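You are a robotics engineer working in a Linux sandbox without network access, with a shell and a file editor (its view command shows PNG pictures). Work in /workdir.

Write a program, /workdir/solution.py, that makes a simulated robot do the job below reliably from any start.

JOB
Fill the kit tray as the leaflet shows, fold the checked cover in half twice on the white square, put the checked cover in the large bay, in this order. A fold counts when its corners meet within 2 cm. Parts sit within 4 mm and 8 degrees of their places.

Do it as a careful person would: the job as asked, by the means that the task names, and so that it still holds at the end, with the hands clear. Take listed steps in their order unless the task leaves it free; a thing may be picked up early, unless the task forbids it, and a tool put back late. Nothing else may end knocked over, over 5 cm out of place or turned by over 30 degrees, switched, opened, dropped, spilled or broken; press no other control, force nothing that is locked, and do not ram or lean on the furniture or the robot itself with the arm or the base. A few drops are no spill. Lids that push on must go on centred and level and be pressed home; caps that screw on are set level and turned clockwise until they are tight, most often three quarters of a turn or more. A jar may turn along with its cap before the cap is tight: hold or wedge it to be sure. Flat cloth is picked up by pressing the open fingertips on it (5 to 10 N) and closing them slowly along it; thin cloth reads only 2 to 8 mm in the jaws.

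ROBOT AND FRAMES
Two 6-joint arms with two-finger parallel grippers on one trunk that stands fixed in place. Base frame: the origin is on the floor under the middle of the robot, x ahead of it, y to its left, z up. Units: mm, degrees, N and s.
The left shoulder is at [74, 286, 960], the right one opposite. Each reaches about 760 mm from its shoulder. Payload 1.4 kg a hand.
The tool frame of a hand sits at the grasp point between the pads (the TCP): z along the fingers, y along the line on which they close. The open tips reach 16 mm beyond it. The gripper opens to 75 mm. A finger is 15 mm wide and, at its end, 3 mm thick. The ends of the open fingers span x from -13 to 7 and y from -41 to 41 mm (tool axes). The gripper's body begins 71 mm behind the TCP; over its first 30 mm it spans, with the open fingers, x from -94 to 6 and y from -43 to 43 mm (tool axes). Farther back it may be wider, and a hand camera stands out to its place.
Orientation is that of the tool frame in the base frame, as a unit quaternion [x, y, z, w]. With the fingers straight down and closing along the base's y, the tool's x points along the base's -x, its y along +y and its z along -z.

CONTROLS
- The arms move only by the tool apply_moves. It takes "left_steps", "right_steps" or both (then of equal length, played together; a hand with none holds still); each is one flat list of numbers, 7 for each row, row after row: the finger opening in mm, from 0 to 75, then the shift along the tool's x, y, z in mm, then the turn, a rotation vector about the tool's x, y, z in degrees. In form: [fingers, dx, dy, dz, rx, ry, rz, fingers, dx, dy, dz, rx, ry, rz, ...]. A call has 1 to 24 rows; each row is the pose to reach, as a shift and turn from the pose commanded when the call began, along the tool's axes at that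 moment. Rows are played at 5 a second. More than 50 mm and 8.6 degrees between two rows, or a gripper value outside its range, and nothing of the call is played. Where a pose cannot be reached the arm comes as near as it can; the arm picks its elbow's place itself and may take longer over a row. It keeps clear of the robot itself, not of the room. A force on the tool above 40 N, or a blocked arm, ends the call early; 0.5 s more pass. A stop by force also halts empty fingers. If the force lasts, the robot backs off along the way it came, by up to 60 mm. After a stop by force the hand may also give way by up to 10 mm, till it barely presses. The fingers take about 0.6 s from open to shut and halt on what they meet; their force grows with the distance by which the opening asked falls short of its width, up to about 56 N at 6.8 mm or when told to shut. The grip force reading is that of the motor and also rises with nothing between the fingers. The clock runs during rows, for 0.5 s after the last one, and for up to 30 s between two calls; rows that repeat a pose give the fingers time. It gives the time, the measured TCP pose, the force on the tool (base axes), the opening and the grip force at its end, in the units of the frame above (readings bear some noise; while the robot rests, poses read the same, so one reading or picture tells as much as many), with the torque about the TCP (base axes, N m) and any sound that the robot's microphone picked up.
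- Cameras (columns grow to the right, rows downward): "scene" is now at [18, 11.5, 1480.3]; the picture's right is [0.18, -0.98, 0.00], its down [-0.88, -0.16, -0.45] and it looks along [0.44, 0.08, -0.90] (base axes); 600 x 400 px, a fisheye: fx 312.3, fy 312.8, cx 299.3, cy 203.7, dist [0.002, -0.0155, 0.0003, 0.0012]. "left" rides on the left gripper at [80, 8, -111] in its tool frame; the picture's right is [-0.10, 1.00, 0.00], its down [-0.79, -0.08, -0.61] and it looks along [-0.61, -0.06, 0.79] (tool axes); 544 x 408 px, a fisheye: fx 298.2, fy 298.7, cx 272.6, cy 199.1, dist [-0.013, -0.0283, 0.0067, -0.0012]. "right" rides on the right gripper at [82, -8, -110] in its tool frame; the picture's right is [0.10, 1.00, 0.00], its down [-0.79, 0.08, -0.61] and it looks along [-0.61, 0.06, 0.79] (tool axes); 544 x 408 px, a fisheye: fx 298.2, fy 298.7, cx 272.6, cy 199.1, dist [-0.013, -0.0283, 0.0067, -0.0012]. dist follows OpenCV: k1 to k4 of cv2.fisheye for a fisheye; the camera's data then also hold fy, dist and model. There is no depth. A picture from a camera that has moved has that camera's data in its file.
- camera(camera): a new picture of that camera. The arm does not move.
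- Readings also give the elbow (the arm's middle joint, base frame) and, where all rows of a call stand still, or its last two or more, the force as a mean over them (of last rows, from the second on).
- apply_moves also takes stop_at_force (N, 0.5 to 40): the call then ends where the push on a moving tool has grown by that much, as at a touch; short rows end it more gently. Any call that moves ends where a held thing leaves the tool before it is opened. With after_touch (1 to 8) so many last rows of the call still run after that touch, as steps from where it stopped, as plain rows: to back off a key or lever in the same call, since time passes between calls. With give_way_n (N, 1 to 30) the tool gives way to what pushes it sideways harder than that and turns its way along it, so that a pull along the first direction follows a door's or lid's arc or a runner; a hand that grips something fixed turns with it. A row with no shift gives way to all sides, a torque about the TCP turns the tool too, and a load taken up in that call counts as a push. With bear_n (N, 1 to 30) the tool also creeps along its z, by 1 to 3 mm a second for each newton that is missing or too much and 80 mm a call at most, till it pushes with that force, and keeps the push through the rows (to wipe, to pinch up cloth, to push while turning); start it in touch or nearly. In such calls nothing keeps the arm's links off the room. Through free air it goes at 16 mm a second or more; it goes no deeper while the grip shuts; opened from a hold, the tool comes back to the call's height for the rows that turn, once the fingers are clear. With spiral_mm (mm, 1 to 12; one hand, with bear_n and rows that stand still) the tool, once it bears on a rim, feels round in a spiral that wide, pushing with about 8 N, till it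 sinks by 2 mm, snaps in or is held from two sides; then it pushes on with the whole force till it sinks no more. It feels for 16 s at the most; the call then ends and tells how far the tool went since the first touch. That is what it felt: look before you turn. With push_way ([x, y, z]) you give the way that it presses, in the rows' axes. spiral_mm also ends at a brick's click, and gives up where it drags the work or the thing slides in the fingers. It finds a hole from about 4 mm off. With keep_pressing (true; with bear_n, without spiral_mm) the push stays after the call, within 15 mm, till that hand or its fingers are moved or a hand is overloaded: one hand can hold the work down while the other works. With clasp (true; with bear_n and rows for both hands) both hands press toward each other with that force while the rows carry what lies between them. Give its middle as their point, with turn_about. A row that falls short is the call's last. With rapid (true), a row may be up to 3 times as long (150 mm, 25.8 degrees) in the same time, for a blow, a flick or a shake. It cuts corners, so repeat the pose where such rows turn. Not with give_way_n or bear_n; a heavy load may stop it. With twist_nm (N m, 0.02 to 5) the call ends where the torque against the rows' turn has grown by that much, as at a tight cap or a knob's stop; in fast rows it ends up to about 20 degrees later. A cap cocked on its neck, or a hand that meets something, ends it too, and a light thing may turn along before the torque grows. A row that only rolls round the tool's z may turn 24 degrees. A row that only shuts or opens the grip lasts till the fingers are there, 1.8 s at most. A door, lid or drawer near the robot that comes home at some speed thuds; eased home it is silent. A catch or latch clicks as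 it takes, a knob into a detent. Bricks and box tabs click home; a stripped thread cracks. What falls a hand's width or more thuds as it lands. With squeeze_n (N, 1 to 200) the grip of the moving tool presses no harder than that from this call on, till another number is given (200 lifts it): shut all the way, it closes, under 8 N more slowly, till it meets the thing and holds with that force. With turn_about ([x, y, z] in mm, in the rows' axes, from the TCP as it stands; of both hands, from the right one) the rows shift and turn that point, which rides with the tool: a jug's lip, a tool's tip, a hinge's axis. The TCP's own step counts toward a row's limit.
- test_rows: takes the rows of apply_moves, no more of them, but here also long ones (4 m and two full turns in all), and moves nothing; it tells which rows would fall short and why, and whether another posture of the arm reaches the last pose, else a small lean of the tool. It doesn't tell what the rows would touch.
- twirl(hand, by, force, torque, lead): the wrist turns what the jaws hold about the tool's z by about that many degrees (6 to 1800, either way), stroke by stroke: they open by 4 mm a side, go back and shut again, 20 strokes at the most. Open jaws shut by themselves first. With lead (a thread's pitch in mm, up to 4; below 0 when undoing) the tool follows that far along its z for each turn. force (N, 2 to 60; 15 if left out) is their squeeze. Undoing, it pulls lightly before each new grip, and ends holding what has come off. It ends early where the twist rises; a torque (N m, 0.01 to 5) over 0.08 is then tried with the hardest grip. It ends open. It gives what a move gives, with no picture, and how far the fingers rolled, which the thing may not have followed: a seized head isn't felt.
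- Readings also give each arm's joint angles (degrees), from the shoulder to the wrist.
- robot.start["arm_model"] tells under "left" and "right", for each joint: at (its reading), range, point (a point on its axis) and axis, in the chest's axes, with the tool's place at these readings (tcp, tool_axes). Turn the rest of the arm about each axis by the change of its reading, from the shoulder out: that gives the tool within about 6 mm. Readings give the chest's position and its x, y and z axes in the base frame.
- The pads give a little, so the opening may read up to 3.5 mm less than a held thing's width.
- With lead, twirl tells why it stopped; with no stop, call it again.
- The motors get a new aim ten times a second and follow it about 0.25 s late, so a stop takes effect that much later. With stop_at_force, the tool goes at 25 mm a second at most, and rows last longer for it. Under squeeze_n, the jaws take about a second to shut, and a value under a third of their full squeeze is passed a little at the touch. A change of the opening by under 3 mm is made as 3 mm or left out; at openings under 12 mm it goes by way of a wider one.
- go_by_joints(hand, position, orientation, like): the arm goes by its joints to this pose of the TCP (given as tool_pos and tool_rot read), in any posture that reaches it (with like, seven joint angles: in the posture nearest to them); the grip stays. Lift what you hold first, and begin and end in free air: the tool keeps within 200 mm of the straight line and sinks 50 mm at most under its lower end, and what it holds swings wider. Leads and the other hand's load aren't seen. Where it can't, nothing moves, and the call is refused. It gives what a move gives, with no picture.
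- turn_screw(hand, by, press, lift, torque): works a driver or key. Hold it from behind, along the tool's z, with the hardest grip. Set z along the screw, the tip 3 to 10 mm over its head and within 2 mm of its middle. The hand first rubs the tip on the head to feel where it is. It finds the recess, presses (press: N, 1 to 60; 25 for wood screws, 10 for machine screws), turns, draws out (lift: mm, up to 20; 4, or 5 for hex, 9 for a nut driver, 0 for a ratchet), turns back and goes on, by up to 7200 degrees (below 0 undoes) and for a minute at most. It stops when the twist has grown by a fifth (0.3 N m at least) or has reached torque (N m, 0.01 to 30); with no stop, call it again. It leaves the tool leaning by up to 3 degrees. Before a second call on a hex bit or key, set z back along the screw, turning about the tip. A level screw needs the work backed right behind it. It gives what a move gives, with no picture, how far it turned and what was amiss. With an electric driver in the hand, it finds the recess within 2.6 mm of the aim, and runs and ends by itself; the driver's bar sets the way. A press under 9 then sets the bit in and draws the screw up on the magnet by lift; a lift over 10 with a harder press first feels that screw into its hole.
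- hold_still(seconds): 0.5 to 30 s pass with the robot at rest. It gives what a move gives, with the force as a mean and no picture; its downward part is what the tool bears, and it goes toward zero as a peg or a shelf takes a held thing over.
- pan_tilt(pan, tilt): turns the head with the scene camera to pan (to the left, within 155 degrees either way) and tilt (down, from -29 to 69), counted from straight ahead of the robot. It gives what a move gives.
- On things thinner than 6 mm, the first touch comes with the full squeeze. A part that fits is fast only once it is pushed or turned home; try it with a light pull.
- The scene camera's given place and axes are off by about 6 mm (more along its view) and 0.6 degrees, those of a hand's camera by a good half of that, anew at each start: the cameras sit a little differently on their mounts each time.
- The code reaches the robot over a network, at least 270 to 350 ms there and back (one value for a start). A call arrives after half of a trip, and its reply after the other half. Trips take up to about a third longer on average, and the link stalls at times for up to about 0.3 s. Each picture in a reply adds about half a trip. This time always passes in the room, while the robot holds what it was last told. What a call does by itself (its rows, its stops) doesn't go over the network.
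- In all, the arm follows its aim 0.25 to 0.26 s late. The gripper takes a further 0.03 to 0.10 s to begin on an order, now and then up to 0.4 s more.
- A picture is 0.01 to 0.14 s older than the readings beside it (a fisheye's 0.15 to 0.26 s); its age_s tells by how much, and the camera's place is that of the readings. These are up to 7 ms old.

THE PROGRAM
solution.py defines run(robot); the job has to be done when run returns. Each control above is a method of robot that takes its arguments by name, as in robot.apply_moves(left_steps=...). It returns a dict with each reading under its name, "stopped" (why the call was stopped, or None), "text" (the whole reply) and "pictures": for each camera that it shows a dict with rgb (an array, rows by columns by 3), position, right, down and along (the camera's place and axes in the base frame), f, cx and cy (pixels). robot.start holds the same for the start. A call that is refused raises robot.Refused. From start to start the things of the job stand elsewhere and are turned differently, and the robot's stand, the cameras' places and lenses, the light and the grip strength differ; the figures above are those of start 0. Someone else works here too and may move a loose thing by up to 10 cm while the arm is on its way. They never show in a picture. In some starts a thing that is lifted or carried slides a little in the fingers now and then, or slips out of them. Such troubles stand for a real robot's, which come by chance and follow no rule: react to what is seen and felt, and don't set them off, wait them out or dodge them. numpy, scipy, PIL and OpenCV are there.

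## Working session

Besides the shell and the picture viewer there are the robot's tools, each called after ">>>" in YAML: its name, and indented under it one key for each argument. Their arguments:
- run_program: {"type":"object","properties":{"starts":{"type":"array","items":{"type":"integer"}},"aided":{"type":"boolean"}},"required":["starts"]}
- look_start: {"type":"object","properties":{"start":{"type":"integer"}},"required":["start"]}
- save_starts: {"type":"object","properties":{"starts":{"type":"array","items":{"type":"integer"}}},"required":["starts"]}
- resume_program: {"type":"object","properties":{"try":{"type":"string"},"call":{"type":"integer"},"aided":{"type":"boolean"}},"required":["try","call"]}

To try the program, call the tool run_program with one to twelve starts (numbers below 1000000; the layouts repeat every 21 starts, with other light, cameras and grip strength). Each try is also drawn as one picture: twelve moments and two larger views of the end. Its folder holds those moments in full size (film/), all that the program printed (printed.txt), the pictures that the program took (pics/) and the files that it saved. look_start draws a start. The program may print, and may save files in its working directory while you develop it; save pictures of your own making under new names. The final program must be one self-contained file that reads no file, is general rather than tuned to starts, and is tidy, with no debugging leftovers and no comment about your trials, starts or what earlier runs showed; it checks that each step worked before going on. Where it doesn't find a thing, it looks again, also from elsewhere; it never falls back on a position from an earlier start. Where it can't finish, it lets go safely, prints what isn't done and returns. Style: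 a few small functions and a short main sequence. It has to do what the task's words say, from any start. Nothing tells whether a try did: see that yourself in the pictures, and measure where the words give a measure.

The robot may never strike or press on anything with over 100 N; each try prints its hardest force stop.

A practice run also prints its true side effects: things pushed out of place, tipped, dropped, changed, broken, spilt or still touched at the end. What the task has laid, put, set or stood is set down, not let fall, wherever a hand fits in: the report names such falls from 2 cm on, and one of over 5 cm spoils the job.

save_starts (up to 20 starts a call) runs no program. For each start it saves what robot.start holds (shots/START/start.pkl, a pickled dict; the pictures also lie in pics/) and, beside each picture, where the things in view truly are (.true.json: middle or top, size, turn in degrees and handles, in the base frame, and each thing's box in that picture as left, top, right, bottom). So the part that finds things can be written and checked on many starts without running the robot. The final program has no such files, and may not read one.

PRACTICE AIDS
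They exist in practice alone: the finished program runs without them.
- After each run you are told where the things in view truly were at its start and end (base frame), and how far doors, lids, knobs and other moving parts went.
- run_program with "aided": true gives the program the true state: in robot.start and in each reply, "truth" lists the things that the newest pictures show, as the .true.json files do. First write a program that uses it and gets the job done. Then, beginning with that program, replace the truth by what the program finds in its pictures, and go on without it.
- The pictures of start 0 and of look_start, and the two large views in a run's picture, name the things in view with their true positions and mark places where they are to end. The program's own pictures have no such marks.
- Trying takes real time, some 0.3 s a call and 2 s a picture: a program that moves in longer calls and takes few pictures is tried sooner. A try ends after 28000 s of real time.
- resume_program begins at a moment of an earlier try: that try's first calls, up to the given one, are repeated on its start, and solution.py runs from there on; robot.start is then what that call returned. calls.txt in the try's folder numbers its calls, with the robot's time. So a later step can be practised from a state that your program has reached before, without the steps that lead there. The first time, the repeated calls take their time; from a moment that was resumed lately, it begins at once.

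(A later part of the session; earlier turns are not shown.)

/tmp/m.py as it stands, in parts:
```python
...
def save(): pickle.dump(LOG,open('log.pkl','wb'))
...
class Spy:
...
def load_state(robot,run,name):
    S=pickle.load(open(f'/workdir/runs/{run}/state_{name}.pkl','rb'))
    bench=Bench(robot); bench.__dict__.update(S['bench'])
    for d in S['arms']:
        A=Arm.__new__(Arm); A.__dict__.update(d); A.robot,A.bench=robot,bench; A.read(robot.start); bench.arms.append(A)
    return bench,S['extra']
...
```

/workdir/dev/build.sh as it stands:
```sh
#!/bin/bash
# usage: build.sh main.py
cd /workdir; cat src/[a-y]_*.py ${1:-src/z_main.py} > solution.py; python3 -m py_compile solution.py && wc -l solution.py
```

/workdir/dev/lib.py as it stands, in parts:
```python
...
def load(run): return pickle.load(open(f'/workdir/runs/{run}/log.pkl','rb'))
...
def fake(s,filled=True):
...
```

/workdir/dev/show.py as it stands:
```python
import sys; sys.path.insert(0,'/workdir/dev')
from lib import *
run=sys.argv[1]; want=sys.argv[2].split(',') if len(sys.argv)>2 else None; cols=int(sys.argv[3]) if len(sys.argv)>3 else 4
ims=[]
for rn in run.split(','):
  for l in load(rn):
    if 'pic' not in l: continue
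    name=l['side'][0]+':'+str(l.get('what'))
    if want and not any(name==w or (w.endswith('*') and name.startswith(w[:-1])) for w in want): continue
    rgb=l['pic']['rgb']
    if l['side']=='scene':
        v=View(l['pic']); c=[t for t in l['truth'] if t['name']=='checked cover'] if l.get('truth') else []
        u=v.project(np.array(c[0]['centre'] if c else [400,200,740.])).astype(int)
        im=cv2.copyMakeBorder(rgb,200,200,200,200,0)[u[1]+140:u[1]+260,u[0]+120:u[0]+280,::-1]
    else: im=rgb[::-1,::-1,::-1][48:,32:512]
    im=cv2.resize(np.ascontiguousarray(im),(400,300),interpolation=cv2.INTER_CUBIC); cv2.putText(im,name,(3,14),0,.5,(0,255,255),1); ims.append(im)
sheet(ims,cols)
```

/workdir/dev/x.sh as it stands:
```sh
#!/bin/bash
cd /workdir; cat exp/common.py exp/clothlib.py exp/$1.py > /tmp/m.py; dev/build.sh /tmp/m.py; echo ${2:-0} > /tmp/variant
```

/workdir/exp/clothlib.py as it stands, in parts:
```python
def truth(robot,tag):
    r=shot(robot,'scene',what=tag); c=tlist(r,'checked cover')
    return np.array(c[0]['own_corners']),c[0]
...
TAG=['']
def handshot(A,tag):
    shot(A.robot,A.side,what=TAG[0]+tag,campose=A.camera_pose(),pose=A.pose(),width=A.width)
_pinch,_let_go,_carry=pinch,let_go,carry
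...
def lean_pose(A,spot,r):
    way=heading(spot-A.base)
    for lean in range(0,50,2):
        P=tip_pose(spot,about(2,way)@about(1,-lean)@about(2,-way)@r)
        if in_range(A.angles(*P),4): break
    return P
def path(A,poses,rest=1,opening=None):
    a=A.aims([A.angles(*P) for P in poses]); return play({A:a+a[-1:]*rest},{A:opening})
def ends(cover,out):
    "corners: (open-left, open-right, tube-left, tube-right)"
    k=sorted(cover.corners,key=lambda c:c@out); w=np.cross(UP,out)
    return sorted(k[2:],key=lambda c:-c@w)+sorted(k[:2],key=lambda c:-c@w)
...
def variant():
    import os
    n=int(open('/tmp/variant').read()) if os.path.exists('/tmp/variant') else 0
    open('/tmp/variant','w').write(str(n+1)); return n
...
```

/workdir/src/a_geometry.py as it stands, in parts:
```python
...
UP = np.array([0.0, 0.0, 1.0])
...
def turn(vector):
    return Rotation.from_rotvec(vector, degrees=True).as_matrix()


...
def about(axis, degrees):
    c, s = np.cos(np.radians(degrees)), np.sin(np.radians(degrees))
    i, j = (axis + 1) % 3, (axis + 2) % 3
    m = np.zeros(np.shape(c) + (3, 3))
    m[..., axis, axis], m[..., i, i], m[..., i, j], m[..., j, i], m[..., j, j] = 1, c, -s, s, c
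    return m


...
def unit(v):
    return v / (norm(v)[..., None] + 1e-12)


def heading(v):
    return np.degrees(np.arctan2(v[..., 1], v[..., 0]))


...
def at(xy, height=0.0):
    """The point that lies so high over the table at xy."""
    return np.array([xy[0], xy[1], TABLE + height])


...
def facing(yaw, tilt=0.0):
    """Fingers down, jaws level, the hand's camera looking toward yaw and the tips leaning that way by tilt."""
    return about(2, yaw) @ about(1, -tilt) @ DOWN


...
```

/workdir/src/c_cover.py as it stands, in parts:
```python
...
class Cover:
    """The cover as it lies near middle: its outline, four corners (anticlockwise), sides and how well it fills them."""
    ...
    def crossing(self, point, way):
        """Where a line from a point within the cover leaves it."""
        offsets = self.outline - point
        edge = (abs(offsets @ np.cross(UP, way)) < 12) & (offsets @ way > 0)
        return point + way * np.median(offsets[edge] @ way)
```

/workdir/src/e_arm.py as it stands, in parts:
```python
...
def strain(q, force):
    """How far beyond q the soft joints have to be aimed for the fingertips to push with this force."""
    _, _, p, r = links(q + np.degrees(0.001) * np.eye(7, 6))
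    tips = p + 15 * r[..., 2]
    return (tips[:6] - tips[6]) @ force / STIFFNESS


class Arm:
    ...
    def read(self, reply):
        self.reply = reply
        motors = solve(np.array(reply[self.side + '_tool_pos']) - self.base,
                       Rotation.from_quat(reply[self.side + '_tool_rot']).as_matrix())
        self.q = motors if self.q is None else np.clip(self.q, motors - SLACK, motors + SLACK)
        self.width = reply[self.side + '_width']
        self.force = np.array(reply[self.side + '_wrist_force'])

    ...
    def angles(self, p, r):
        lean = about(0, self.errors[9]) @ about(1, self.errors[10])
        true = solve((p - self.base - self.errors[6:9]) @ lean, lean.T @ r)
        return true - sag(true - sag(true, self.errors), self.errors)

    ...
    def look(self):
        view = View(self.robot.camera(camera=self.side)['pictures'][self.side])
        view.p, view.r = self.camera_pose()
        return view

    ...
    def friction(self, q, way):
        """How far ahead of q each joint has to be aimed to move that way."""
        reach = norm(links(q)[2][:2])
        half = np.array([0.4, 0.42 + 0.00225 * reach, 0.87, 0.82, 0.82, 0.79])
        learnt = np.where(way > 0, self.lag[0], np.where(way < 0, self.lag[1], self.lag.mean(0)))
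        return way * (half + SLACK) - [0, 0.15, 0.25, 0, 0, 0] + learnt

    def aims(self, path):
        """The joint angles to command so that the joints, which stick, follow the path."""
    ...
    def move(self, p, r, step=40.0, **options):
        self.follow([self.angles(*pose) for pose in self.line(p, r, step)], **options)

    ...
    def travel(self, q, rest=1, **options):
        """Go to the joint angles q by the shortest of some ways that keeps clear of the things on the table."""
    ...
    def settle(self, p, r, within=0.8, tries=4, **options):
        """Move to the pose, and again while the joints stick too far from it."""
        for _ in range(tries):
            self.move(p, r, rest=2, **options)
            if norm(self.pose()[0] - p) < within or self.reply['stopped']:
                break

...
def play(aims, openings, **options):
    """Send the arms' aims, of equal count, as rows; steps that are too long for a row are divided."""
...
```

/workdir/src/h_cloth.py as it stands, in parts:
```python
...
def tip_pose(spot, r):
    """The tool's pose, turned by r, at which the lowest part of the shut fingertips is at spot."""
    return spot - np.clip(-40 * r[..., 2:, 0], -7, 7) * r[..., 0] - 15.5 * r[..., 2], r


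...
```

View /workdir/m.png

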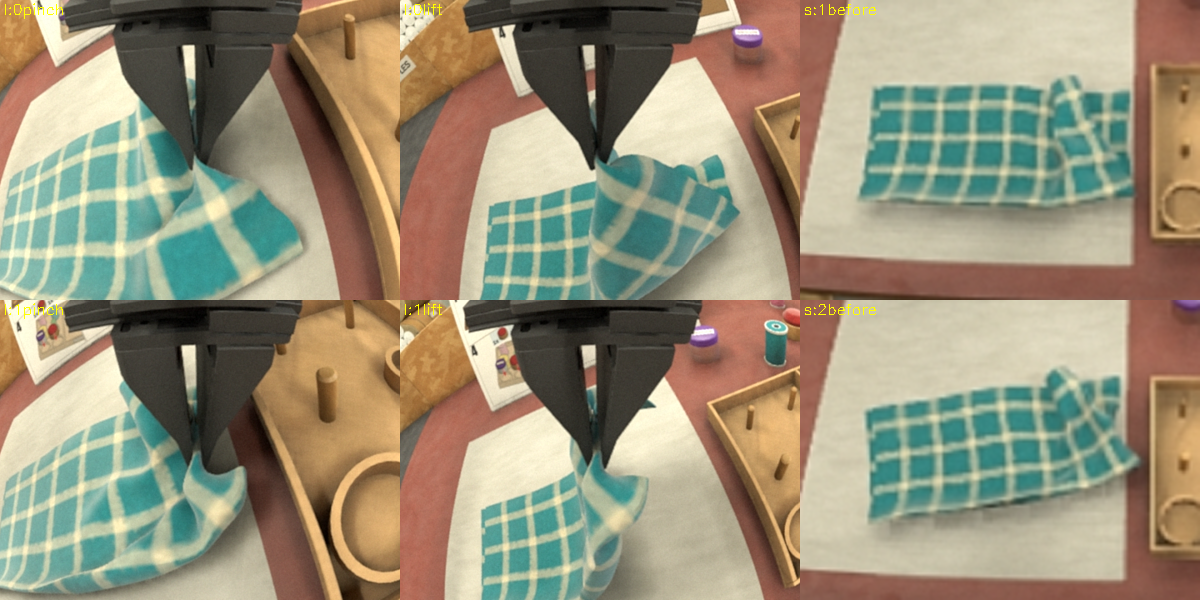

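```bash
cd /workdir; for r in runs/01[5-9]* runs/02[0-5]*; do echo "== $r"; grep -v '^##' $r/printed.txt | cut -c1-230 | head -14; done; cat exp/g1.py exp/cloth3.py | cut -c1-260
```

```text
== runs/015_start4
== runs/016_start1
tray [6.7 5.2 0.2] square [8.6 1.7] 0.0
right True [ 0.6 -0.2  0.1  3.5 -1.6 -1.8 17.3 -1.   8.1  0.3 -0.4  0.5  0.6  0.7  0.7 -0.  -0.4  0. ]
left True [  0.9  -0.1  -0.9  -2.5  -2.6   1.5 -13.7   3.3  11.3  -0.1  -0.1   0.7   0.6   0.5   0.6   0.   -0.   -0. ]
start [[303, 347, 741], [316, 45, 742], [620, 53, 741], [606, 355, 741]] 742.0 1.0
left press 4.0 [-3.6 -1.4 11.4] [-0.5  0.1 20.6]
left press 8 [-3.7 -1.4 11.3] [-1.6  0.8 24.4]
 shut 2.2 53.3 [ -3.4 -11.3  10.7] [-1.6 -2.6 26.3] 
 up 2.2
L [[306, 329, 741], [306, 61, 742], [610, 55, 741], [605, 358, 741]] 755.0 1.0
right press 9.0 [3.6 8.6 9.4] [-2.1 -3.3 12.9]
right press 18 [ 6.7 13.8  8.5] [-2.9 -2.7 17. ]
 shut 2.6 21.7 [10.6 24.5  9.2] [-2.4 -3.  15.5] 
 up 2.2
R [[306, 331, 741], [321, 75, 741], [600, 53, 741], [606, 356, 741]] 762.0 0.95
== runs/016_start10
tray [-1.8 -4.5  0.5] square [-2.8 -7.1] 0.2
right True [ -0.7   0.3  -0.1  -3.5   1.9   0.5 -12.3  -1.2  13.9   0.   -0.8   0.7   0.5   0.5   0.6  -0.5   0.    0.4]
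left True [ 1.3  0.1 -0.4 -1.3 -3.6 -0.8 -7.4  1.1 10.2  0.1 -0.6  0.7  0.6  0.4  0.7 -0.1 -0.2 -0.1]
start [[176, 388, 741], [221, 90, 742], [522, 128, 741], [477, 428, 741]] 742.0 1.0
left press 4.0 [-8.7 -3.  10. ] [ 3.   0.4 15.9]
left press 8 [-13.   -5.    9.4] [ 4.2  1.3 18.4]
 shut 2.3 49.6 [-19.4 -12.1   9.9] [ 4.9 -0.5 17.3] 
 up 2.3
L [[175, 375, 741], [201, 107, 742], [503, 143, 741], [453, 441, 741]] 757.0 1.0
right press 9.0 [-3.2 -2.9 42.1] [-0.4  0.9  0.2]
right press 18 [-3.  -3.  42.1] [-0.3  0.3  0.5]
 shut 0.0 38.9 [-3.3 -4.9 39.5] [-0.8 -0.1  0.9] 
 up 0.0
R [[177, 377, 740], [201, 109, 742], [503, 143, 741], [453, 441, 741]] 757.0 1.0
== runs/016_start4
tray [ -3.3 -12.9   0. ] square [  0.9 -15.6] -0.4
right True [ 0.6 -0.2 -0.7 -2.2 -2.   4.3 -9.8  4.8 10.2 -0.  -0.4  0.7  0.6  0.5  0.6  0.  -0.2  0. ]
left True [ 0.4  0.2 -0.3  0.9 -1.1 -2.   4.  -0.9  9.1  0.  -0.9  0.6  0.6  0.6  0.6  0.1 -0.1 -0.1]
start [[335, 440, 741], [380, 141, 742], [681, 181, 741], [636, 480, 741]] 742.0 1.0
left press 4.0 [-3.2 -1.6 10.7] [-0.5  0.8 16. ]
left press 8 [-3.1 -1.9 10.3] [-0.5 -0.8 18.4]
 shut 2.5 55.9 [ -2.1 -10.    9.8] [ 0.7 -1.3 20.9] 
 up 2.2
L [[338, 417, 741], [373, 152, 742], [675, 183, 741], [632, 483, 741]] 754.0 1.0
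right press 9.0 [2.5 5.6 8.3] [ 0.6 -0.1 13.8]
right press 18 [ 5.  10.   8.6] [ 0.5 -1.4 12.8]
 shut 2.0 32.5 [ 7.3 17.   8.3] [-2.8 -2.3  9.9] 
 up 2.0
R [[341, 424, 741], [385, 167, 741], [662, 179, 741], [635, 481, 741]] 759.0 0.95
== runs/017_start1
tray [8.5 7.4 0.2] square [6.8 4.2] -0.2
right True [ 0.7 -0.5  0.3  3.2 -1.6 -1.8 18.  -1.4 -0.3  0.2 -0.2  0.6  0.6  0.6  0.6 -0.1 -0.3  0.1]
left True [  1.   -0.1  -1.   -2.5  -2.5   1.2 -15.    2.4   2.   -0.    0.1   0.6   0.6   0.6   0.6   0.1  -0.1  -0.1]
start [[303, 347, 1], [316, 45, 2], [620, 53, 1], [606, 355, 1]] 2.0 1.0
left press [ 49.1 -13.9   0.4] [-0.6  0.4 12.3] right press [-0.4 -0.6 -1.8] [ 0.5  1.  12.1]  shut 0.0 [ 45.4 -14.6  -0.9] [-2.6 -0.7 13.1]  shut 2.2 [-2.9 -1.1 -3.4] [-1.9 -1.4 10.2] 
1hang [[325, 239, 1], [453, 35, 32], [434, 26, 35], [613, 219, 1]] 177.0 0.52
!! None ['left hand out of reach, approached as far as the arm can: row 1 (row 1: joint 4 at its end (1 is at the shoulder); short by 27.0 mm and 2.0 degrees)']
1laid [[315, 233, 1], [393, 62, 1], [392, 24, 1], [567, 164, 1]] 37.0 0.5
1left [[315, 233, 1], [394, 61, 1], [392, 24, 1], [567, 164, 1]] 39.0 0.5
folded [[315, 233, 1], [394, 61, 1], [392, 24, 1], [567, 164, 1]] 39.0 0.5
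miss 261.27571643763605 37.05401462729781
left press [154.7 -66.7   7.7] [ 3.2 -1.1 -0.3]  shut 0.0 [156.1 -67.4  11.8] [ 1.1 -0.4 -0.4] 
!! None ["left hand out of reach, approached as far as the arm can: row 1 (row 1: the arm can't take that pose from this posture; short by 44.0 mm and 2.0 degrees)"]
2hang [[315, 233, 1], [394, 61, 1], [392, 24, 1], [567, 163, 1]] 39.0 0.5
== runs/017_start6
tray [ 4.5 -1.6  0.1] square [ 2.  -3.5] 0.0
right True [ -0.8  -0.    0.1  -3.2   2.8   3.8 -10.    0.3   3.5  -0.6  -0.8   0.7   0.6   0.5   0.6   0.1   0.1   0. ]
left True [-0.1  0.1 -0.6  1.3  0.4 -0.1  3.9 -1.1 -2.3 -0.2 -0.8  0.6  0.6  0.5  0.6  0.1 -0.5 -0. ]
start [[264, 358, 1], [257, 56, 2], [560, 42, 1], [568, 345, 1]] 2.0 1.0
left press [0.8 1.8 1.1] [-1.7 -0.2 10.3] right press [ 106.3 -326.    43.9] [ 0.1 -0.5  0.3]  shut 1.9 [2. 2. 1.] [-2.2 -1.  10.3]  shut 0.0 [ 106.6 -324.7   43.1] [0.7 0.  1.6] 
!! stopped in row 3 (right hand): the force on the tool passed its limit at 40 N (the readings are from after the stop); the commanded pose is now the measured one []
1hang [[286, 367, 1], [257, 66, 2], [560, 51, 1], [547, 354, 1]] 15.0 0.98
!! stopped in row 4 (left hand): the force on the tool passed its limit at 55 N (the readings are from after the stop); the commanded pose is now the measured one []
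!! stopped in row 12 (left hand): the force on the tool passed its limit at 48 N (the readings are from after the stop); the commanded pose is now the measured one []
1laid [[282, 364, 1], [257, 61, 2], [560, 53, 1], [541, 355, 1]] 19.0 0.97
1left [[280, 363, 1], [257, 61, 2], [560, 52, 1], [543, 354, 1]] 17.0 0.97
folded [[280, 363, 1], [257, 61, 2], [560, 52, 1], [543, 354, 1]] 17.0 0.97
miss 263.1539473388153 303.1352833307268
left press [113.1  14.4  19.6] [-0.2  1.   0.3]  shut 0.0 [114.1  14.   19.1] [-0.3  0.1  0.2] 
== runs/018_start1
tray [9. 8. 0.] square [8.3 4.8] -0.1
right True [ 0.6 -0.4  0.3  3.2 -1.6 -1.7 17.8 -1.1 -0.5  0.2 -0.3  0.5  0.6  0.7  0.6 -0.1 -0.3  0.1]
left True [  1.   -0.1  -1.1  -2.4  -2.6   1.4 -14.5   2.8   1.8  -0.   -0.1   0.7   0.6   0.5   0.7  -0.   -0.1  -0. ]
start [[303, 347, 1], [316, 45, 2], [620, 53, 1], [606, 355, 1]] 2.0 1.0
left press [0.8 0.5 1. ] [-0.9  0.4  9.4] right press [-1.3  0.3 -1.7] [ 0.9 -0.2 10.8]  shut 1.9 [-0.4  0.2  0.5] [-1.8  1.1 10.1]  shut 1.9 [-1.9  0.2 -2.2] [ 1.4  1.4 12.1] 
1hang [[444, 357, 36], [448, 55, 33], [455, 48, 36], [449, 349, 38]] 184.0 0.13
1laid [[404, 344, 2], [411, 41, 1], [416, 35, 2], [407, 338, 3]] 25.0 0.52
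1left [[405, 343, 2], [411, 40, 1], [416, 35, 2], [407, 338, 3]] 16.0 0.54
folded [[405, 343, 2], [411, 40, 1], [416, 35, 2], [407, 338, 3]] 16.0 0.54
miss 5.477225575051661 7.14142842854285
left press [-1.   1.3  2.7] [-0.3  0.9 13.4] ## 88 _run_code><module>>run>pinch>play stopped in row 3 (left hand): the held thing left the tool; the commanded pose is now the  []
 shut 26.3 [-1.4  0.8  2.6] [0.  0.1 5.8] 
2hang [[334, 305, 2], [337, 79, 1], [381, 173, 13], [401, 179, 52]] 185.0 0.19
2laid [[299, 295, 1], [311, 151, 1], [411, 228, 1], [455, 192, 1]] 46.0 0.31
== runs/018_start6
tray [ 4.5 -1.6  0.1] square [ 2.  -3.4] 0.0
right True [ -0.8   0.    0.3  -3.4   2.8   3.8 -10.2   0.6   4.5  -0.5  -0.8   0.7   0.6   0.5   0.6   0.1   0.1  -0. ]
left True [-0.1  0.2 -0.6  1.3  0.4 -0.   4.4 -0.8 -2.5 -0.2 -0.8  0.6  0.6  0.5  0.6  0.1 -0.5  0. ]
start [[264, 358, 1], [257, 56, 2], [560, 42, 1], [568, 345, 1]] 2.0 1.0
left press [-0.8  1.2  0.7] [-0.3  0.5 10.6] right press [-0.6  0.8  0.1] [ 2.1  0.  11.3]  shut 1.9 [-0.6  0.5  0.7] [ 0.1  0.9 12.3]  shut 1.9 [-2.   1.1 -0.4] [-2.1 -2.5 11. ] 
1hang [[407, 363, 32], [392, 61, 16], [394, 57, 15], [410, 357, 37]] 180.0 0.1
1laid [[403, 344, 1], [411, 41, 1], [414, 35, 2], [404, 338, 3]] 19.0 0.52
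1left [[403, 342, 1], [415, 40, 1], [418, 35, 2], [405, 335, 3]] 15.0 0.54
folded [[403, 342, 1], [415, 40, 1], [418, 35, 2], [405, 335, 3]] 15.0 0.54
miss 7.54983443527075 5.916079783099616
left press [-0.1 -0.4  1.5] [ 1.2 -0.6 11.3]  shut 6.2 [-0.5  0.6  1.3] [-0.1 -0.5 14.1] 
2hang [[261, 255, 1], [338, 89, 1], [400, 212, 20], [338, 228, 24]] 183.0 0.18
2laid [[266, 264, 1], [345, 157, 1], [435, 232, 4], [420, 206, 6]] 42.0 0.26
2left [[263, 264, 1], [346, 157, 1], [439, 232, 2], [419, 209, 2]] 39.0 0.3
== runs/019_start0
tray [7.4 4.8 0.1] square [5.7 1.8] -0.0
right True [-0.1 -0.   0.6  2.7 -0.7 -1.  16.9  1.8 -0.1  0.1 -0.6  0.5  0.6  0.7  0.6  0.1 -0.3  0.1]
left True [ 0.9 -0.  -0.2 -0.3 -1.7 -4.2 -2.  -3.2  1.8 -0.1 -0.5  0.7  0.6  0.5  0.6 -0.3  0.1  0.1]
start [[339, 331, 1], [270, 37, 2], [564, -39, 1], [633, 256, 1]] 2.0 1.0
0.2 l(f+0 t0>0) r(f+0 t0>11)
1 pinch True [(2.2, [1.2, 0.2, 0.6]), (2.7, [-1.0, -0.2, -1.0])]
1hang [[494, 298, 31], [410, 8, 31], [412, 3, 27], [494, 293, 35]] 180.0 0.11
1done [[449, 272, 2], [452, -29, 1], [454, -35, 2], [451, 266, 3]] 15.0 0.54
miss 6.4031242374328485 6.4031242374328485
19.2 l(f+48 t0>0) r(f+36 t29>29)
2 pinch False [(0.0, [-31.7, 47.8, 2.0]), (0.0, [45.6, -39.6, 0.2])]
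2hang [[404, 289, 2], [484, 2, 1], [488, -2, 2], [407, 283, 3]] 15.0 0.52
2done [[404, 289, 2], [484, 2, 1], [488, -2, 2], [407, 283, 3]] 15.0 0.52
miss 302.8811648155098
== runs/019_start1
tray [ 9.1  8.  -0.1] square [8.4 5. ] -0.1
right True [ 0.7 -0.4  0.3  3.2 -1.7 -1.8 17.8 -1.  -0.1  0.2 -0.2  0.5  0.6  0.6  0.6 -0.1 -0.4  0.1]
left True [  0.8  -0.   -0.9  -2.6  -2.6   1.5 -13.3   3.7   1.8  -0.1  -0.2   0.7   0.6   0.5   0.6   0.   -0.   -0.1]
start [[303, 347, 1], [316, 45, 2], [620, 53, 1], [606, 355, 1]] 2.0 1.0
0.8 l(f+0 t0>4) r(f+0 t12>19)
1 pinch True [(2.2, [-0.4, -0.4, 0.6]), (2.2, [-1.0, -2.6, -3.0])]
1hang [[462, 357, 33], [461, 55, 31], [465, 48, 32], [467, 350, 35]] 181.0 0.1
1done [[441, 323, 2], [452, 21, 1], [453, 15, 2], [442, 316, 3]] 16.0 0.53
miss 7.14142842854285 6.164414002968976
19.5 l(f+48 t0>0) r(f+36 t29>33)
2 pinch False [(0.0, [-28.5, 41.8, 2.0]), (0.0, [48.3, -37.8, -2.1])]
2hang [[408, 332, 2], [475, 47, 1], [478, 42, 2], [410, 326, 3]] 15.0 0.52
2done [[408, 332, 2], [475, 47, 1], [478, 42, 2], [410, 326, 3]] 15.0 0.52
miss 298.328677803526
== runs/020_start0
tray [ 8.   5.1 -0. ] square [5.9 2.2] 0.0
right True [-0.2  0.1  0.5  2.7 -0.6 -1.  17.   1.8  0.1  0.1 -0.6  0.5  0.6  0.7  0.6  0.1 -0.3  0.1]
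left True [ 0.7 -0.1 -0.2 -0.3 -1.6 -4.  -1.1 -2.4  1.8 -0.  -0.4  0.7  0.6  0.5  0.7 -0.3  0.   0.1]
start [[339, 331, 1], [270, 37, 2], [564, -39, 1], [633, 256, 1]] 2.0 1.0
1.4 l(f-180 t0>0) r(f+0 t0>36)
1 pinch True [(2.4, [-1.2, -0.4, -0.0]), (2.4, [-1.5, 0.1, -1.3])]
1hang [[494, 297, 32], [410, 7, 31], [420, -1, 28], [496, 291, 34]] 180.0 0.09
1done [[372, 294, 2], [563, 63, 1], [569, 58, 2], [379, 290, 3]] 15.0 0.54
miss 8.12403840463596 7.874007874011811
gaps [38, 36, 29, 38, 38]
2 pinch True [(3.4, [-2.7, 0.7, 0.7]), (4.0, [0.4, 3.2, -0.8])]
2hang [[445, 204, 39], [478, 157, 37], [481, 157, 38], [441, 200, 44]] 179.0 0.12
2done [[498, 155, 2], [518, 128, 1], [525, 133, 1], [487, 152, 1]] 30.0 0.29
miss 42.485291572496
== runs/020_start1
tray [ 9.8  7.4 -0.1] square [7.9 4.7] -0.1
right True [ 0.6 -0.2  0.2  3.3 -1.6 -1.7 17.5 -0.9 -0.9  0.2 -0.4  0.5  0.6  0.7  0.6 -0.1 -0.4  0.1]
left True [  0.9  -0.   -1.   -2.5  -2.7   1.5 -13.7   3.4   2.   -0.   -0.1   0.7   0.6   0.5   0.7   0.   -0.   -0. ]
start [[303, 347, 1], [316, 45, 2], [620, 53, 1], [606, 355, 1]] 2.0 1.0
1.8 l(f+0 t0>0) r(f+0 t12>36)
1 pinch True [(1.9, [-1.0, -2.1, 0.8]), (2.2, [-0.4, 0.9, -2.6])]
1hang [[448, 354, 30], [458, 52, 30], [462, 42, 42], [460, 343, 32]] 179.0 0.1
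1done [[423, 347, 2], [533, 65, 1], [534, 56, 1], [429, 340, 2]] 15.0 0.53
miss 9.219544457292887 9.055385138137417
gaps [33, 23, 22, 33, 33]
2 pinch True [(3.7, [-3.3, -0.9, 0.9]), (1.5, [-0.4, 1.8, -1.7])]
2hang [[536, 192, 29], [490, 200, 77], [514, 198, 68], [529, 199, 52]] 175.0 0.17
2done [[577, 178, 1], [528, 170, 2], [536, 159, 4], [517, 217, 1]] 31.0 0.27
miss 71.56116265125938
== runs/021_start0
8:l-104/0,r+75/0 th 40  pinch [(2.2, [-1, 0, 0]), (2.2, [-1, 1, -1])] end [2.2, 2.2]
  => 1 [ 1. -7.] [-2. -5.] [149. 313.]
7:l+40/-24,r+40/39 way -50 w 146  pinch [(2.5, [2, -1, 1]), (1.9, [0, 1, 0])] end [2.5, 1.9]
  => 2 [[-59, -170], [32, -139], [-24, 21]] max 195 top 44.0 open 0.38
-Traceback (most recent call last):
  File "<frozen runpy>", line 203, in _run_module_as_main
  File "<frozen runpy>", line 88, in _run_code
  File "solution.py", line 1056, in run
    plan=plan_stowing(bench,cover,out-way); TAG[0]='3'; print(desc(plan),end=''); lay(plan[1])
                                                                                      ~~~~^^^
TypeError: 'NoneType' object is not subscriptable
== runs/021_start14
13:l-64/-14,r+91/0 th 40  pinch [(2.3, [0, -1, 2]), (2.6, [-1, 0, -2])] end [2.3, 2.3]
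  => 1 [ 14. -12.] [  0. -11.] [160. 311.]
9:l+40/-24,r+64/39 way 130 w 156  pinch [(2.0, [2, -1, 0]), (0.0, [2, 5, -1])] end [2.0, 0.0]
  => 2 [[28, 27], [-272, 0], [-274, -7]] max 303 top 18.0 open 0.53
0:l+68/0  pinch [(3.3, [-2, 0, -1])] end [3.0]
  => 3 [[108, 60], [142, -179], [162, -188]] max 254 top 42.0 open 0.36
== runs/021_start16
10:l-78/-14,r+101/0 th 40## 65 run>lay>pinch>pinch>play stopped in row 4 (right hand): the held thing left the tool; the commanded pose is now the []
  pinch [(2.4, [-2, -1, 1]), (2.1, [-2, 0, -1])] end [2.4, 1.9]
  => 1 [ 2. -3.] [15. 36.] [147. 322.]
Traceback (most recent call last):
  File "solution.py", line 1053, in run
    far,near=crease(cover,out); plan=plan_second_fold(bench,far,near); way=plan[2]
                                                                           ~~~~^^^
TypeError: 'NoneType' object is not subscriptable
== runs/021_start2
21:l-75/-14,r+104/20 th 40  pinch [(2.4, [1, -1, 0]), (2.4, [-1, 2, -3])] end [2.6, 2.4]
  => 1 [ 24. -17.] [ 16. -18.] [152. 315.]
11:l+62/-24,r+62/39 way 128 w 147  pinch [(1.9, [2, -2, 0]), (0.0, [3, 0, -2])] end [1.9, 0.0]
  => 2 [[34, 45], [-269, 43], [-260, 9]] max 303 top 24.0 open 0.53
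0:l+65/0  pinch [(1.9, [-2, 0, -1])] end [1.9]
  => 3 [[-83, 130], [-48, -94], [110, -171]] max 358 top 56.0 open 0.34
== runs/022_start1
state flat at call 54
1:l+91/0,r+91/12## 66 run>lay>pinch>pinch>play stopped in row 8 (right hand): the held thing left the tool; the commanded pose is now the []
  pinch [(2.2, [0, -2, 1]), (1.9, [1, 1, -2])] end [2.2, 1.9]
  => 1 [-1. -5.] [-1. -5.] [148. 309.]
state strip at call 85
== runs/022_start9
state flat at call 51
1:l+93/0,r+93/0## 64 run>lay>pinch>pinch>play stopped in row 7 (right hand): the held thing left the tool; the commanded pose is now the []
  pinch [(2.2, [0, -3, 2]), (2.2, [0, 2, 0])] end [2.2, 2.2]
  => 1 [-5.  9.] [58.  9.] [160. 303.]
state strip at call 84
== runs/023_start1
a  pinch [(2.2, [-2, -1, 2])] end 2.2
b## 22 run>probe>pinch>pinch>play stopped in row 7 (left hand): the held thing left the tool; the commanded pose is now the  []
  pinch [(2.2, [-4, 1, 2])] end 2.2
c  pinch [(2.2, [-2, 3, 1])] end 2.2
[-14.   9.  -2.] [ 2. -2. -2.]
d  pinch [(7.4, [-1, -5, 1])] end 7.0
e  pinch [(8.9, [-10, 7, -3])] end 7.8
f  pinch [(8.5, [-2, 4, -4])] end 1.9
[-13.  14.   0.] [ 2. 10. -1.]
== runs/024_start1
  pinch [(4.8, [1, -6, 2])] end [4.8]
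  => 2 [[-9, 0], [-20, 12], [-16, 10]] max 24 top 36.0 open 0.26
== runs/025_start1
a  pinch [(9.6, [1, -1, 1])] level -0.0 end 3.3
b  pinch [(2.2, [7, -2, 0])] level -1.5 end 2.2
c  pinch [(1.9, [2, -2, 0])] level 0.4 end 1.9
d  pinch [(1.1, [4, 0, -1])] level 0.7 end 0.0
[-17.  25.  -7.] [-26. -20.   0.]
def run(robot):
  try:
    robot=Spy(robot); bench,ex=load_state(robot,'022_start1','strip'); L,R=bench.arms; X=np.array([1.,0,0]); Y=np.array([0,1.,0])
    for tag,dy,w,off,roll in (('a',120,40,12,4),('b',40,40,12,8),('c',-40,30,8,6),('d',-120,30,8,10)):
        cover=Cover(bench.look(),bench.square)
        probe2(L,dipped(L,cover.crossing(cover.middle+dy*Y,X)-off*X+UP,90 if dy>0 else -90,X,roll),tag,opening=w,force=9)
    bench.look(); k,c=truth(robot,'end'); print(k[0]-k[3],k[1]-k[2])
  finally: save()
def run(robot):
  try:
    robot=Spy(robot)
    bench,arms,r,T,x=setup(robot,true_frame=True); L,R=arms['left'],arms['right']
    sx,sy=tlist(r,'white square')[0]['top'][:2]
    th,sl,sr={140:(40,25,10),190:(20,45,25)}[round(sy)]
    k=corners(robot,'start'); k[:,2]=TABLE
    ml,mr=(k[0]+k[3])/2,(k[1]+k[2])/2; v=unit(ml-mr); yaw=heading(v)
    u,w=about(2,th)[:,0],about(2,th)[:,1]; C=at((sx-15,sy-10)); gap=norm(ml-mr)/2-12
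    res=plan_holds({A:laying(p,C-70*u+d*w,-u,150) for A,p,d in((L,ml-12*v,gap),(R,mr+12*v,-gap))},[yaw,yaw]+[90+th]*3); print(desc(res,yaw))
    k=do_lay(robot,res[1],'1'); print('miss',norm(k[0]-k[3]),norm(k[1]-k[2])); k[:,2]=TABLE
    a,b=(k[0]+k[3])/2,(k[1]+k[2])/2; v=unit(a-b); u=np.cross(v,UP); far=(a+b)/2; near=far-u*140
    gl,gr=far-15*u,near+12*u; gap=norm(gl-gr); mid=(gl+gr)/2
    plan={A:fixed(A,laying(p,p+70*v,v,150),[heading(u)]*5,s,t) for A,p,s,t in((L,gl,sl,-22),(R,gr,sr,40))}
    print('gaps',[round(gap_between(L.balls(L.angles(*a)),R.balls(R.angles(*b)))) for a,b in zip(plan[L],plan[R])])
    k=do_lay(robot,plan,'2'); print('miss',norm(k[:,None]-k).max())
  finally: save()
```

```bash
cd /workdir; python3 - <<'EOF'
import sys; sys.path.insert(0,'/workdir/dev')
from lib import *
st=pickle.load(open('shots/0/start.pkl','rb'))
print([j['range'] for j in st['arm_model']['left']['joints']] if 'joints' in st['arm_model']['left'] else st['arm_model']['left'].keys())
S=pickle.load(open('runs/022_start1/state_strip.pkl','rb'))
b,arms,k,Ly=fake(1); L=arms[0]; L.errors=S['arms'][0]['errors']
exec(open('exp/clothlib.py').read())
r=about(0,24)@facing(180)
for s,z in((0,5),(10,50),(20,70),(35,90),(55,110)):
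    P=lean_pose(L,np.array([400,65+s,740+z]),r); print(L.angles(*P))
EOF
sed -n '95,104p' runs/028_start1/calls.txt | cut -c1-200
```

```text
dict_keys(['at', 'range', 'point', 'axis', 'slides', 'tcp', 'tool_axes'])
[ -51.83   40.    131.7   -16.69   30.7  -128.89]
[ -51.09   29.65  133.76   -8.58   31.27 -129.69]
[ -50.32   24.85  135.     -5.17   31.85 -130.51]
[ -49.13   19.77  136.65   -1.97   32.74 -131.8 ]
[ -47.45   14.36  138.62    1.12   33.95 -133.66]
95 234.3 s apply_moves
96 234.7 s camera
97 235.2 s camera
98 237.9 s apply_moves
99 239.9 s apply_moves
100 241.0 s go_by_joints
101 246.8 s apply_moves
102 248.0 s apply_moves
103 248.4 s camera
104 249.0 s camera
```

```bash
cd /workdir; python3 - <<'EOF'
import sys; sys.path.insert(0,'/workdir/dev')
from lib import *
st=pickle.load(open('shots/0/start.pkl','rb'))
print(st['arm_model']['left']['range'])
S=pickle.load(open('runs/022_start1/state_strip.pkl','rb'))
b,arms,k,Ly=fake(1); L=arms[0]; L.errors=S['arms'][0]['errors']
exec(open('exp/clothlib.py').read())
r=about(0,24)@facing(0)
for s,z in((0,5),(10,50),(20,70),(35,90),(55,110)):
    P=lean_pose(L,np.array([400,65+s,740+z]),r); print(L.angles(*P))
EOF
```

```text
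[[-148.0, 173.0], [-88.0, 118.0], [0.0, 0.0], [2.0, 175.0], [-88.0, 88.0], [2.0, 178.0], [-118.0, 118.0]]
[-40.52  71.72  45.03  79.79  21.18  40.87]
[-39.61  62.56  52.12  79.58  21.62  39.99]
[-38.7   59.12  54.16  80.69  21.88  39.07]
[-37.3   52.61  61.23  77.69  22.49  37.68]
[-35.37  48.18  64.75  77.96  23.05  35.71]
```

```bash
cd /workdir; cat >> exp/clothlib.py <<'EOF'
def lean_to(A,P):
    return lean_pose(A,P[0]+np.clip(-40*P[1][2,0],-7,7)*P[1][:,0]+15.5*P[1][:,2],P[1])
def pressed(A,P,force,rows=3):
    qs=[A.angles(P[0]+z*UP,P[1]) for z in(3,1,0)]; a=A.aims(qs); push=strain(qs[-1],-force*UP)
    play({A:a+[a[-1]+s*push for s in(.5,1,1)]},{}); return a[-1]+push
def shut(A,aim):
    for _ in range(4):
        ws=np.maximum(0,np.arange(min(A.width,A.opening)-4,-12,-4))
        if not play({A:[aim]*len(ws)},{A:ws})['stopped']: break
def shove(A,edge,inward,r0,w=44,gap=8,s=20,f1=4.,f2=8.,dip=2,pre=-3):
    def pose(inner,roll):
        r=turn(np.cross(inward,UP)*roll)@r0; y=r[:,1]*np.sign(r[:,1]@inward)
        return tip_pose(inner,r)[0]-y*w/2,r
    inner=edge+inward*(w-gap)+2*UP
    if s:
        p,r=pose(inner,pre); A.travel(A.angles(p+50*UP,r),opening=w); _carry({A:(p+12*UP,r)},15); A.settle(p+6*UP,r,1.5,2)
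        pressed(A,(p,r),f1); p0=A.pose()[0]; cmd=0
        for _ in range(3):
            miss=s-(A.pose()[0]-p0)@inward
            if miss<2: break
            qs=[A.angles(p+inward*x,r) for x in np.linspace(cmd,cmd+miss+2,5)[1:]]; cmd+=miss+2; push=strain(qs[-1],-f1*UP)
            a=[q+A.friction(q,np.sign(qs[-1]-A.angles(p,r)))+push for q in qs]; play({A:a+a[-1:]},{})
        got=(A.pose()[0]-p0)@inward; print(' shoved %.0f/%.0f'%(got,cmd),end=''); handshot(A,'shoved')
        P=A.pose(); _carry({A:(P[0]+8*UP,P[1])},5); inner=inner+inward*got
    p,r=pose(inner,dip)
    if not s: A.travel(A.angles(p+50*UP,r),opening=w); _carry({A:(p+12*UP,r)},15)
    A.settle(p+6*UP,r,1.5,2); aim=pressed(A,(p,r),f2); handshot(A,'press'); z0=A.pose()[0]-p; shut(A,aim)
    print(' w %.1f'%A.width,z0.round().astype(int).tolist(),(A.pose()[0]-p).round().astype(int).tolist(),end=''); handshot(A,'pinch')
    return at(A.pose()[0])
EOF
cat > exp/g3.py <<'EOF'
VAR=[[dict(),dict(end=-1,s=0,gap=-2),dict(),dict(end=-1)],
     [dict(w=56,s=26),dict(end=-1,s=0,gap=3,w=56),dict(w=56,s=26),dict(end=-1,w=56,s=26)]]
def run(robot):
  try:
    robot=Spy(robot); bench,ex=load_state(robot,'022_start1','strip'); L,R=bench.arms; X=np.array([1.,0,0])
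    for i,V in enumerate(VAR[variant()]):
        V=dict(V); print(V,end=''); end=V.pop('end',1); ks=[1,2] if end>0 else [0,3]
        cover=Cover(bench.look(),bench.square); k0,c=truth(robot,'%dbefore'%i); ol,o_r,tl,tr=ends(cover,X)
        if end<0: ol,o_r=o_r,ol
        way=unit(ol-o_r); inn=np.cross(way,UP); inn*=-np.sign(inn@X)
        edge=cover.crossing(o_r+60*inn+40*way,-way); yaw=heading(inn)+180; TAG[0]=str(i); print((k0[ks[1]]-k0[ks[0]])[:2].round().astype(int).tolist(),end='')
        g=shove(L,edge,way,facing(yaw),**V); r=L.pose()[1]
        up=[lean_pose(L,g+UP*z+way*s,r) for s,z in((0,5),(1,15),(3,30),(10,50),(20,70),(35,90),(55,110))]
        path(L,up); handshot(L,'lift'); k,c=truth(robot,'x'); print(' lifted',(k[ks]-k0[ks]).round().astype(int).tolist(),L.width)
        path(L,up[-2::-1]); p,r=L.pose(); path(L,[lean_to(L,(p+UP*h-way*s,r)) for h,s in((0,0),(0,8),(2,16),(8,25),(25,30),(60,30),(90,30))],opening=[L.width+8,L.width+20,L.width+36,L.width+44])
    bench.look(); truth(robot,'9before')
  finally: save()
EOF
dev/x.sh g3
```

```text
1151 solution.py
```

>>> resume_program:
  try: "022_start1"
  call: 85
  aided: true

```text
start 1: the program ran to its end; ended at 390 s after 83 calls; force stops 0; side effects: none; picture: runs/029_start1/film.png
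truly, at the start (base frame, mm): thread spool middle [525.0, -154.0, 768.0], turned -146.0 degrees; thread spool middle [674.0, -300.0, 768.0], turned -95.0 degrees; braid reel middle [589.0, -328.0, 760.0], turned -99.0 degrees; needle tube middle [514.0, -433.0, 769.0], turned -73.0 degrees; button tin middle [587.0, -66.0, 760.0], turned 68.0 degrees; pincushion middle [568.0, -243.0, 763.0], turned 92.0 degrees; checked cover middle [466.0, 197.0, 741.0], its own corners [[303.0, 347.0, 741.0], [316.0, 45.0, 742.0], [620.0, 53.0, 741.0], [606.0, 355.0, 741.0]], 100% lying open; white square top [435.0, 190.0, 740.0], turned -90.0 degrees; large bay top [375.0, -240.0, 745.0], turned -90.0 degrees; kit tray middle [375.0, -175.0, 758.0], turned -90.0 degrees
truly, at the end (base frame, mm): thread spool middle [525.0, -154.0, 768.0], turned -146.0 degrees; thread spool middle [674.0, -300.0, 768.0], turned -95.0 degrees; braid reel middle [589.0, -328.0, 760.0], turned -99.0 degrees; needle tube middle [514.0, -433.0, 769.0], turned -73.0 degrees; button tin middle [587.0, -66.0, 760.0], turned 68.0 degrees; pincushion middle [568.0, -243.0, 763.0], turned 92.0 degrees; checked cover middle [400.0, 175.0, 745.0], its own corners [[489.0, 177.0, 747.0], [466.0, 49.0, 741.0], [469.0, 43.0, 741.0], [444.0, 333.0, 741.0]], 45% lying open; white square top [435.0, 190.0, 740.0], turned -90.0 degrees; large bay top [375.0, -240.0, 745.0], turned -90.0 degrees; fabric roll middle [380.0, 955.0, 775.0], turned -90.0 degrees
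{}[-1, -5] shoved 22/31 w 2.2 [2, 0, 2] [4, -9, 1] lifted [[2, -3, 0], [-20, 52, 106]] 2.2
{'end': -1, 's': 0, 'gap': -2}[9, -19] w 3.0 [-1, 0, 1] [-2, 0, 1] lifted [[-1, -84, 112], [-11, -49, 124]] 3.0
{}[-7, -3] shoved 22/31 w 8.9 [-1, 1, 2] [0, -4, 1] lifted [[-10, 94, 115], [-5, 90, 118]] 8.5
{'end': -1}[5, 2] shoved 22/28 w 7.0 [-2, 0, 0] [-2, -8, 0] lifted [[43, -157, -5], [-3, -90, 105]] 6.7
```

```bash
cd /workdir; python3 dev/show.py 029_start1 'l:0*,s:1before,l:1*,s:2before' 5
```

```text
(no output)
```

View /workdir/m.png

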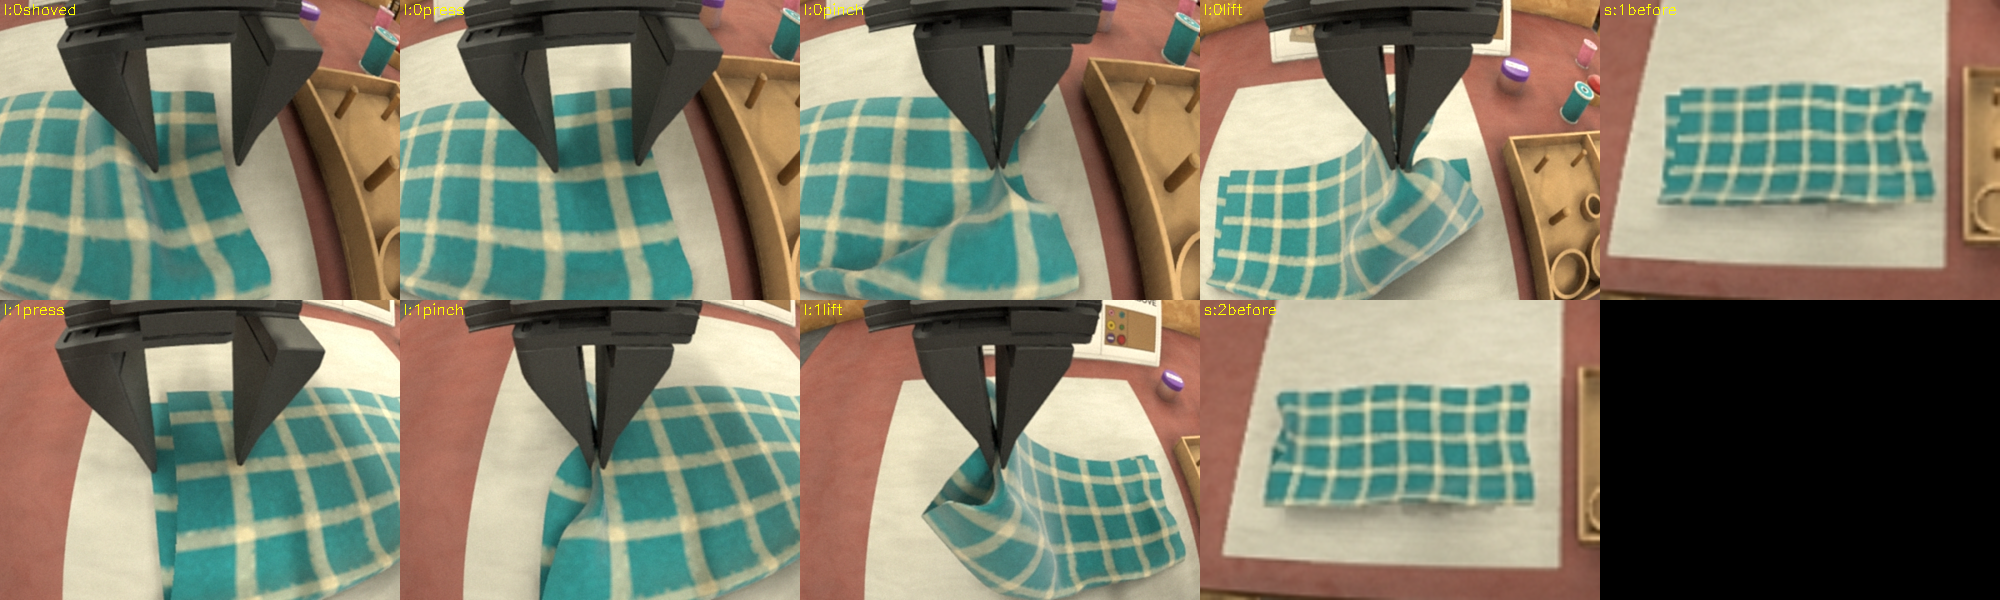

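```bash
cd /workdir; cat >> exp/clothlib.py <<'EOF'
def reopen(A,aim,w):
    ws=np.minimum(w,np.arange(A.width+4,w+8,4)); play({A:[aim]*len(ws)},{A:ws})
EOF
cat > exp/g4.py <<'EOF'
VAR=[[(100,60,40,15),(100,60,40,28),(0,60,70,7),(0,60,70,15),(-90,60,70,28),(-90,60,55,3),(100,25,55,7),(0,25,55,20),(-90,25,30,20),(50,100,55,7),(-50,100,55,20)]]
def run(robot):
  try:
    robot=Spy(robot); bench,ex=load_state(robot,'022_start1','strip'); L,R=bench.arms; X=np.array([1.,0,0]); Y=np.array([0,1.,0])
    cover=Cover(bench.look(),bench.square); k0,c=truth(robot,'0before')
    for i,(dy,d,w,f) in enumerate(VAR[variant()]):
        TAG[0]='%x'%i; spot=cover.crossing(cover.middle+dy*Y,X)-d*X+2*UP; p,r=tip_pose(spot,facing(0))
        L.travel(L.angles(p+30*UP,r),opening=w); L.settle(p+6*UP,r,1.5,2); aim=pressed(L,(p,r),f); shut(L,aim); handshot(L,'pinch'); wd=L.width; off=L.pose()[0]-p
        reopen(L,aim,w); L.move(p+30*UP,r); k,c=truth(robot,'x')
        print((dy,d,w,f),wd,off.round().astype(int).tolist(),(k-k0)[:,:2].round().astype(int).tolist(),c['top_z']-740)
    bench.look(); truth(robot,'9before')
  finally: save()
EOF
dev/x.sh g4
```

```text
1148 solution.py
```

>>> resume_program:
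  try: "022_start1"
  call: 85
  aided: true

```text
start 1: the program ran to its end; ended at 455 s after 104 calls; force stops 0; side effects: none; picture: runs/030_start1/film.png
truly, at the start (base frame, mm): thread spool middle [525.0, -154.0, 768.0], turned -146.0 degrees; thread spool middle [674.0, -300.0, 768.0], turned -95.0 degrees; braid reel middle [589.0, -328.0, 760.0], turned -99.0 degrees; needle tube middle [514.0, -433.0, 769.0], turned -73.0 degrees; button tin middle [587.0, -66.0, 760.0], turned 68.0 degrees; pincushion middle [568.0, -243.0, 763.0], turned 92.0 degrees; checked cover middle [466.0, 197.0, 741.0], its own corners [[303.0, 347.0, 741.0], [316.0, 45.0, 742.0], [620.0, 53.0, 741.0], [606.0, 355.0, 741.0]], 100% lying open; white square top [435.0, 190.0, 740.0], turned -90.0 degrees; large bay top [375.0, -240.0, 745.0], turned -90.0 degrees; kit tray middle [375.0, -175.0, 758.0], turned -90.0 degrees
truly, at the end (base frame, mm): thread spool middle [525.0, -154.0, 768.0], turned -146.0 degrees; thread spool middle [674.0, -300.0, 768.0], turned -95.0 degrees; braid reel middle [589.0, -328.0, 760.0], turned -99.0 degrees; needle tube middle [514.0, -433.0, 769.0], turned -73.0 degrees; button tin middle [587.0, -66.0, 760.0], turned 68.0 degrees; pincushion middle [568.0, -243.0, 763.0], turned 92.0 degrees; checked cover middle [392.0, 188.0, 745.0], its own corners [[455.0, 335.0, 742.0], [476.0, 68.0, 741.0], [476.0, 62.0, 741.0], [455.0, 319.0, 743.0]], 47% lying open; white square top [435.0, 190.0, 740.0], turned -90.0 degrees; large bay top [375.0, -240.0, 745.0], turned -90.0 degrees; fabric roll middle [380.0, 955.0, 775.0], turned -90.0 degrees
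(100, 60, 40, 15) 3.0 [2, -1, 0] [[11, -17], [0, 12], [2, 17], [2, -3]] 18.0
(100, 60, 40, 28) 2.2 [-1, 0, -4] [[10, -12], [-2, 17], [0, 20], [-5, 4]] 20.0
(0, 60, 70, 7) 3.7 [0, -2, 0] [[8, -8], [4, 32], [6, 37], [0, -3]] 30.0
(0, 60, 70, 15) 3.3 [1, -2, -1] [[8, -14], [4, 46], [3, 46], [2, -15]] 39.0
(-90, 60, 70, 28) 3.7 [1, 7, -6] [[8, -14], [2, 46], [4, 50], [2, -15]] 31.0
(-90, 60, 55, 3) 3.3 [5, -2, 0] [[8, -14], [8, 52], [10, 51], [2, -15]] 36.0
(100, 25, 55, 7) 9.2 [0, 0, 0] [[9, -10], [10, 49], [13, 49], [3, -12]] 26.0
(0, 25, 55, 20) 4.1 [-1, -1, -1] [[13, -13], [11, 41], [15, 42], [14, -23]] 29.0
(-90, 25, 30, 20) 2.2 [-1, -2, -1] [[11, -12], [15, 44], [16, 39], [13, -21]] 22.0
(50, 100, 55, 7) 2.2 [1, -2, 1] [[10, -6], [14, 41], [15, 39], [10, -15]] 22.0
(-50, 100, 55, 20) 7.4 [1, -2, 0] [[2, -6], [12, 30], [13, 29], [3, -17]] 20.0
```

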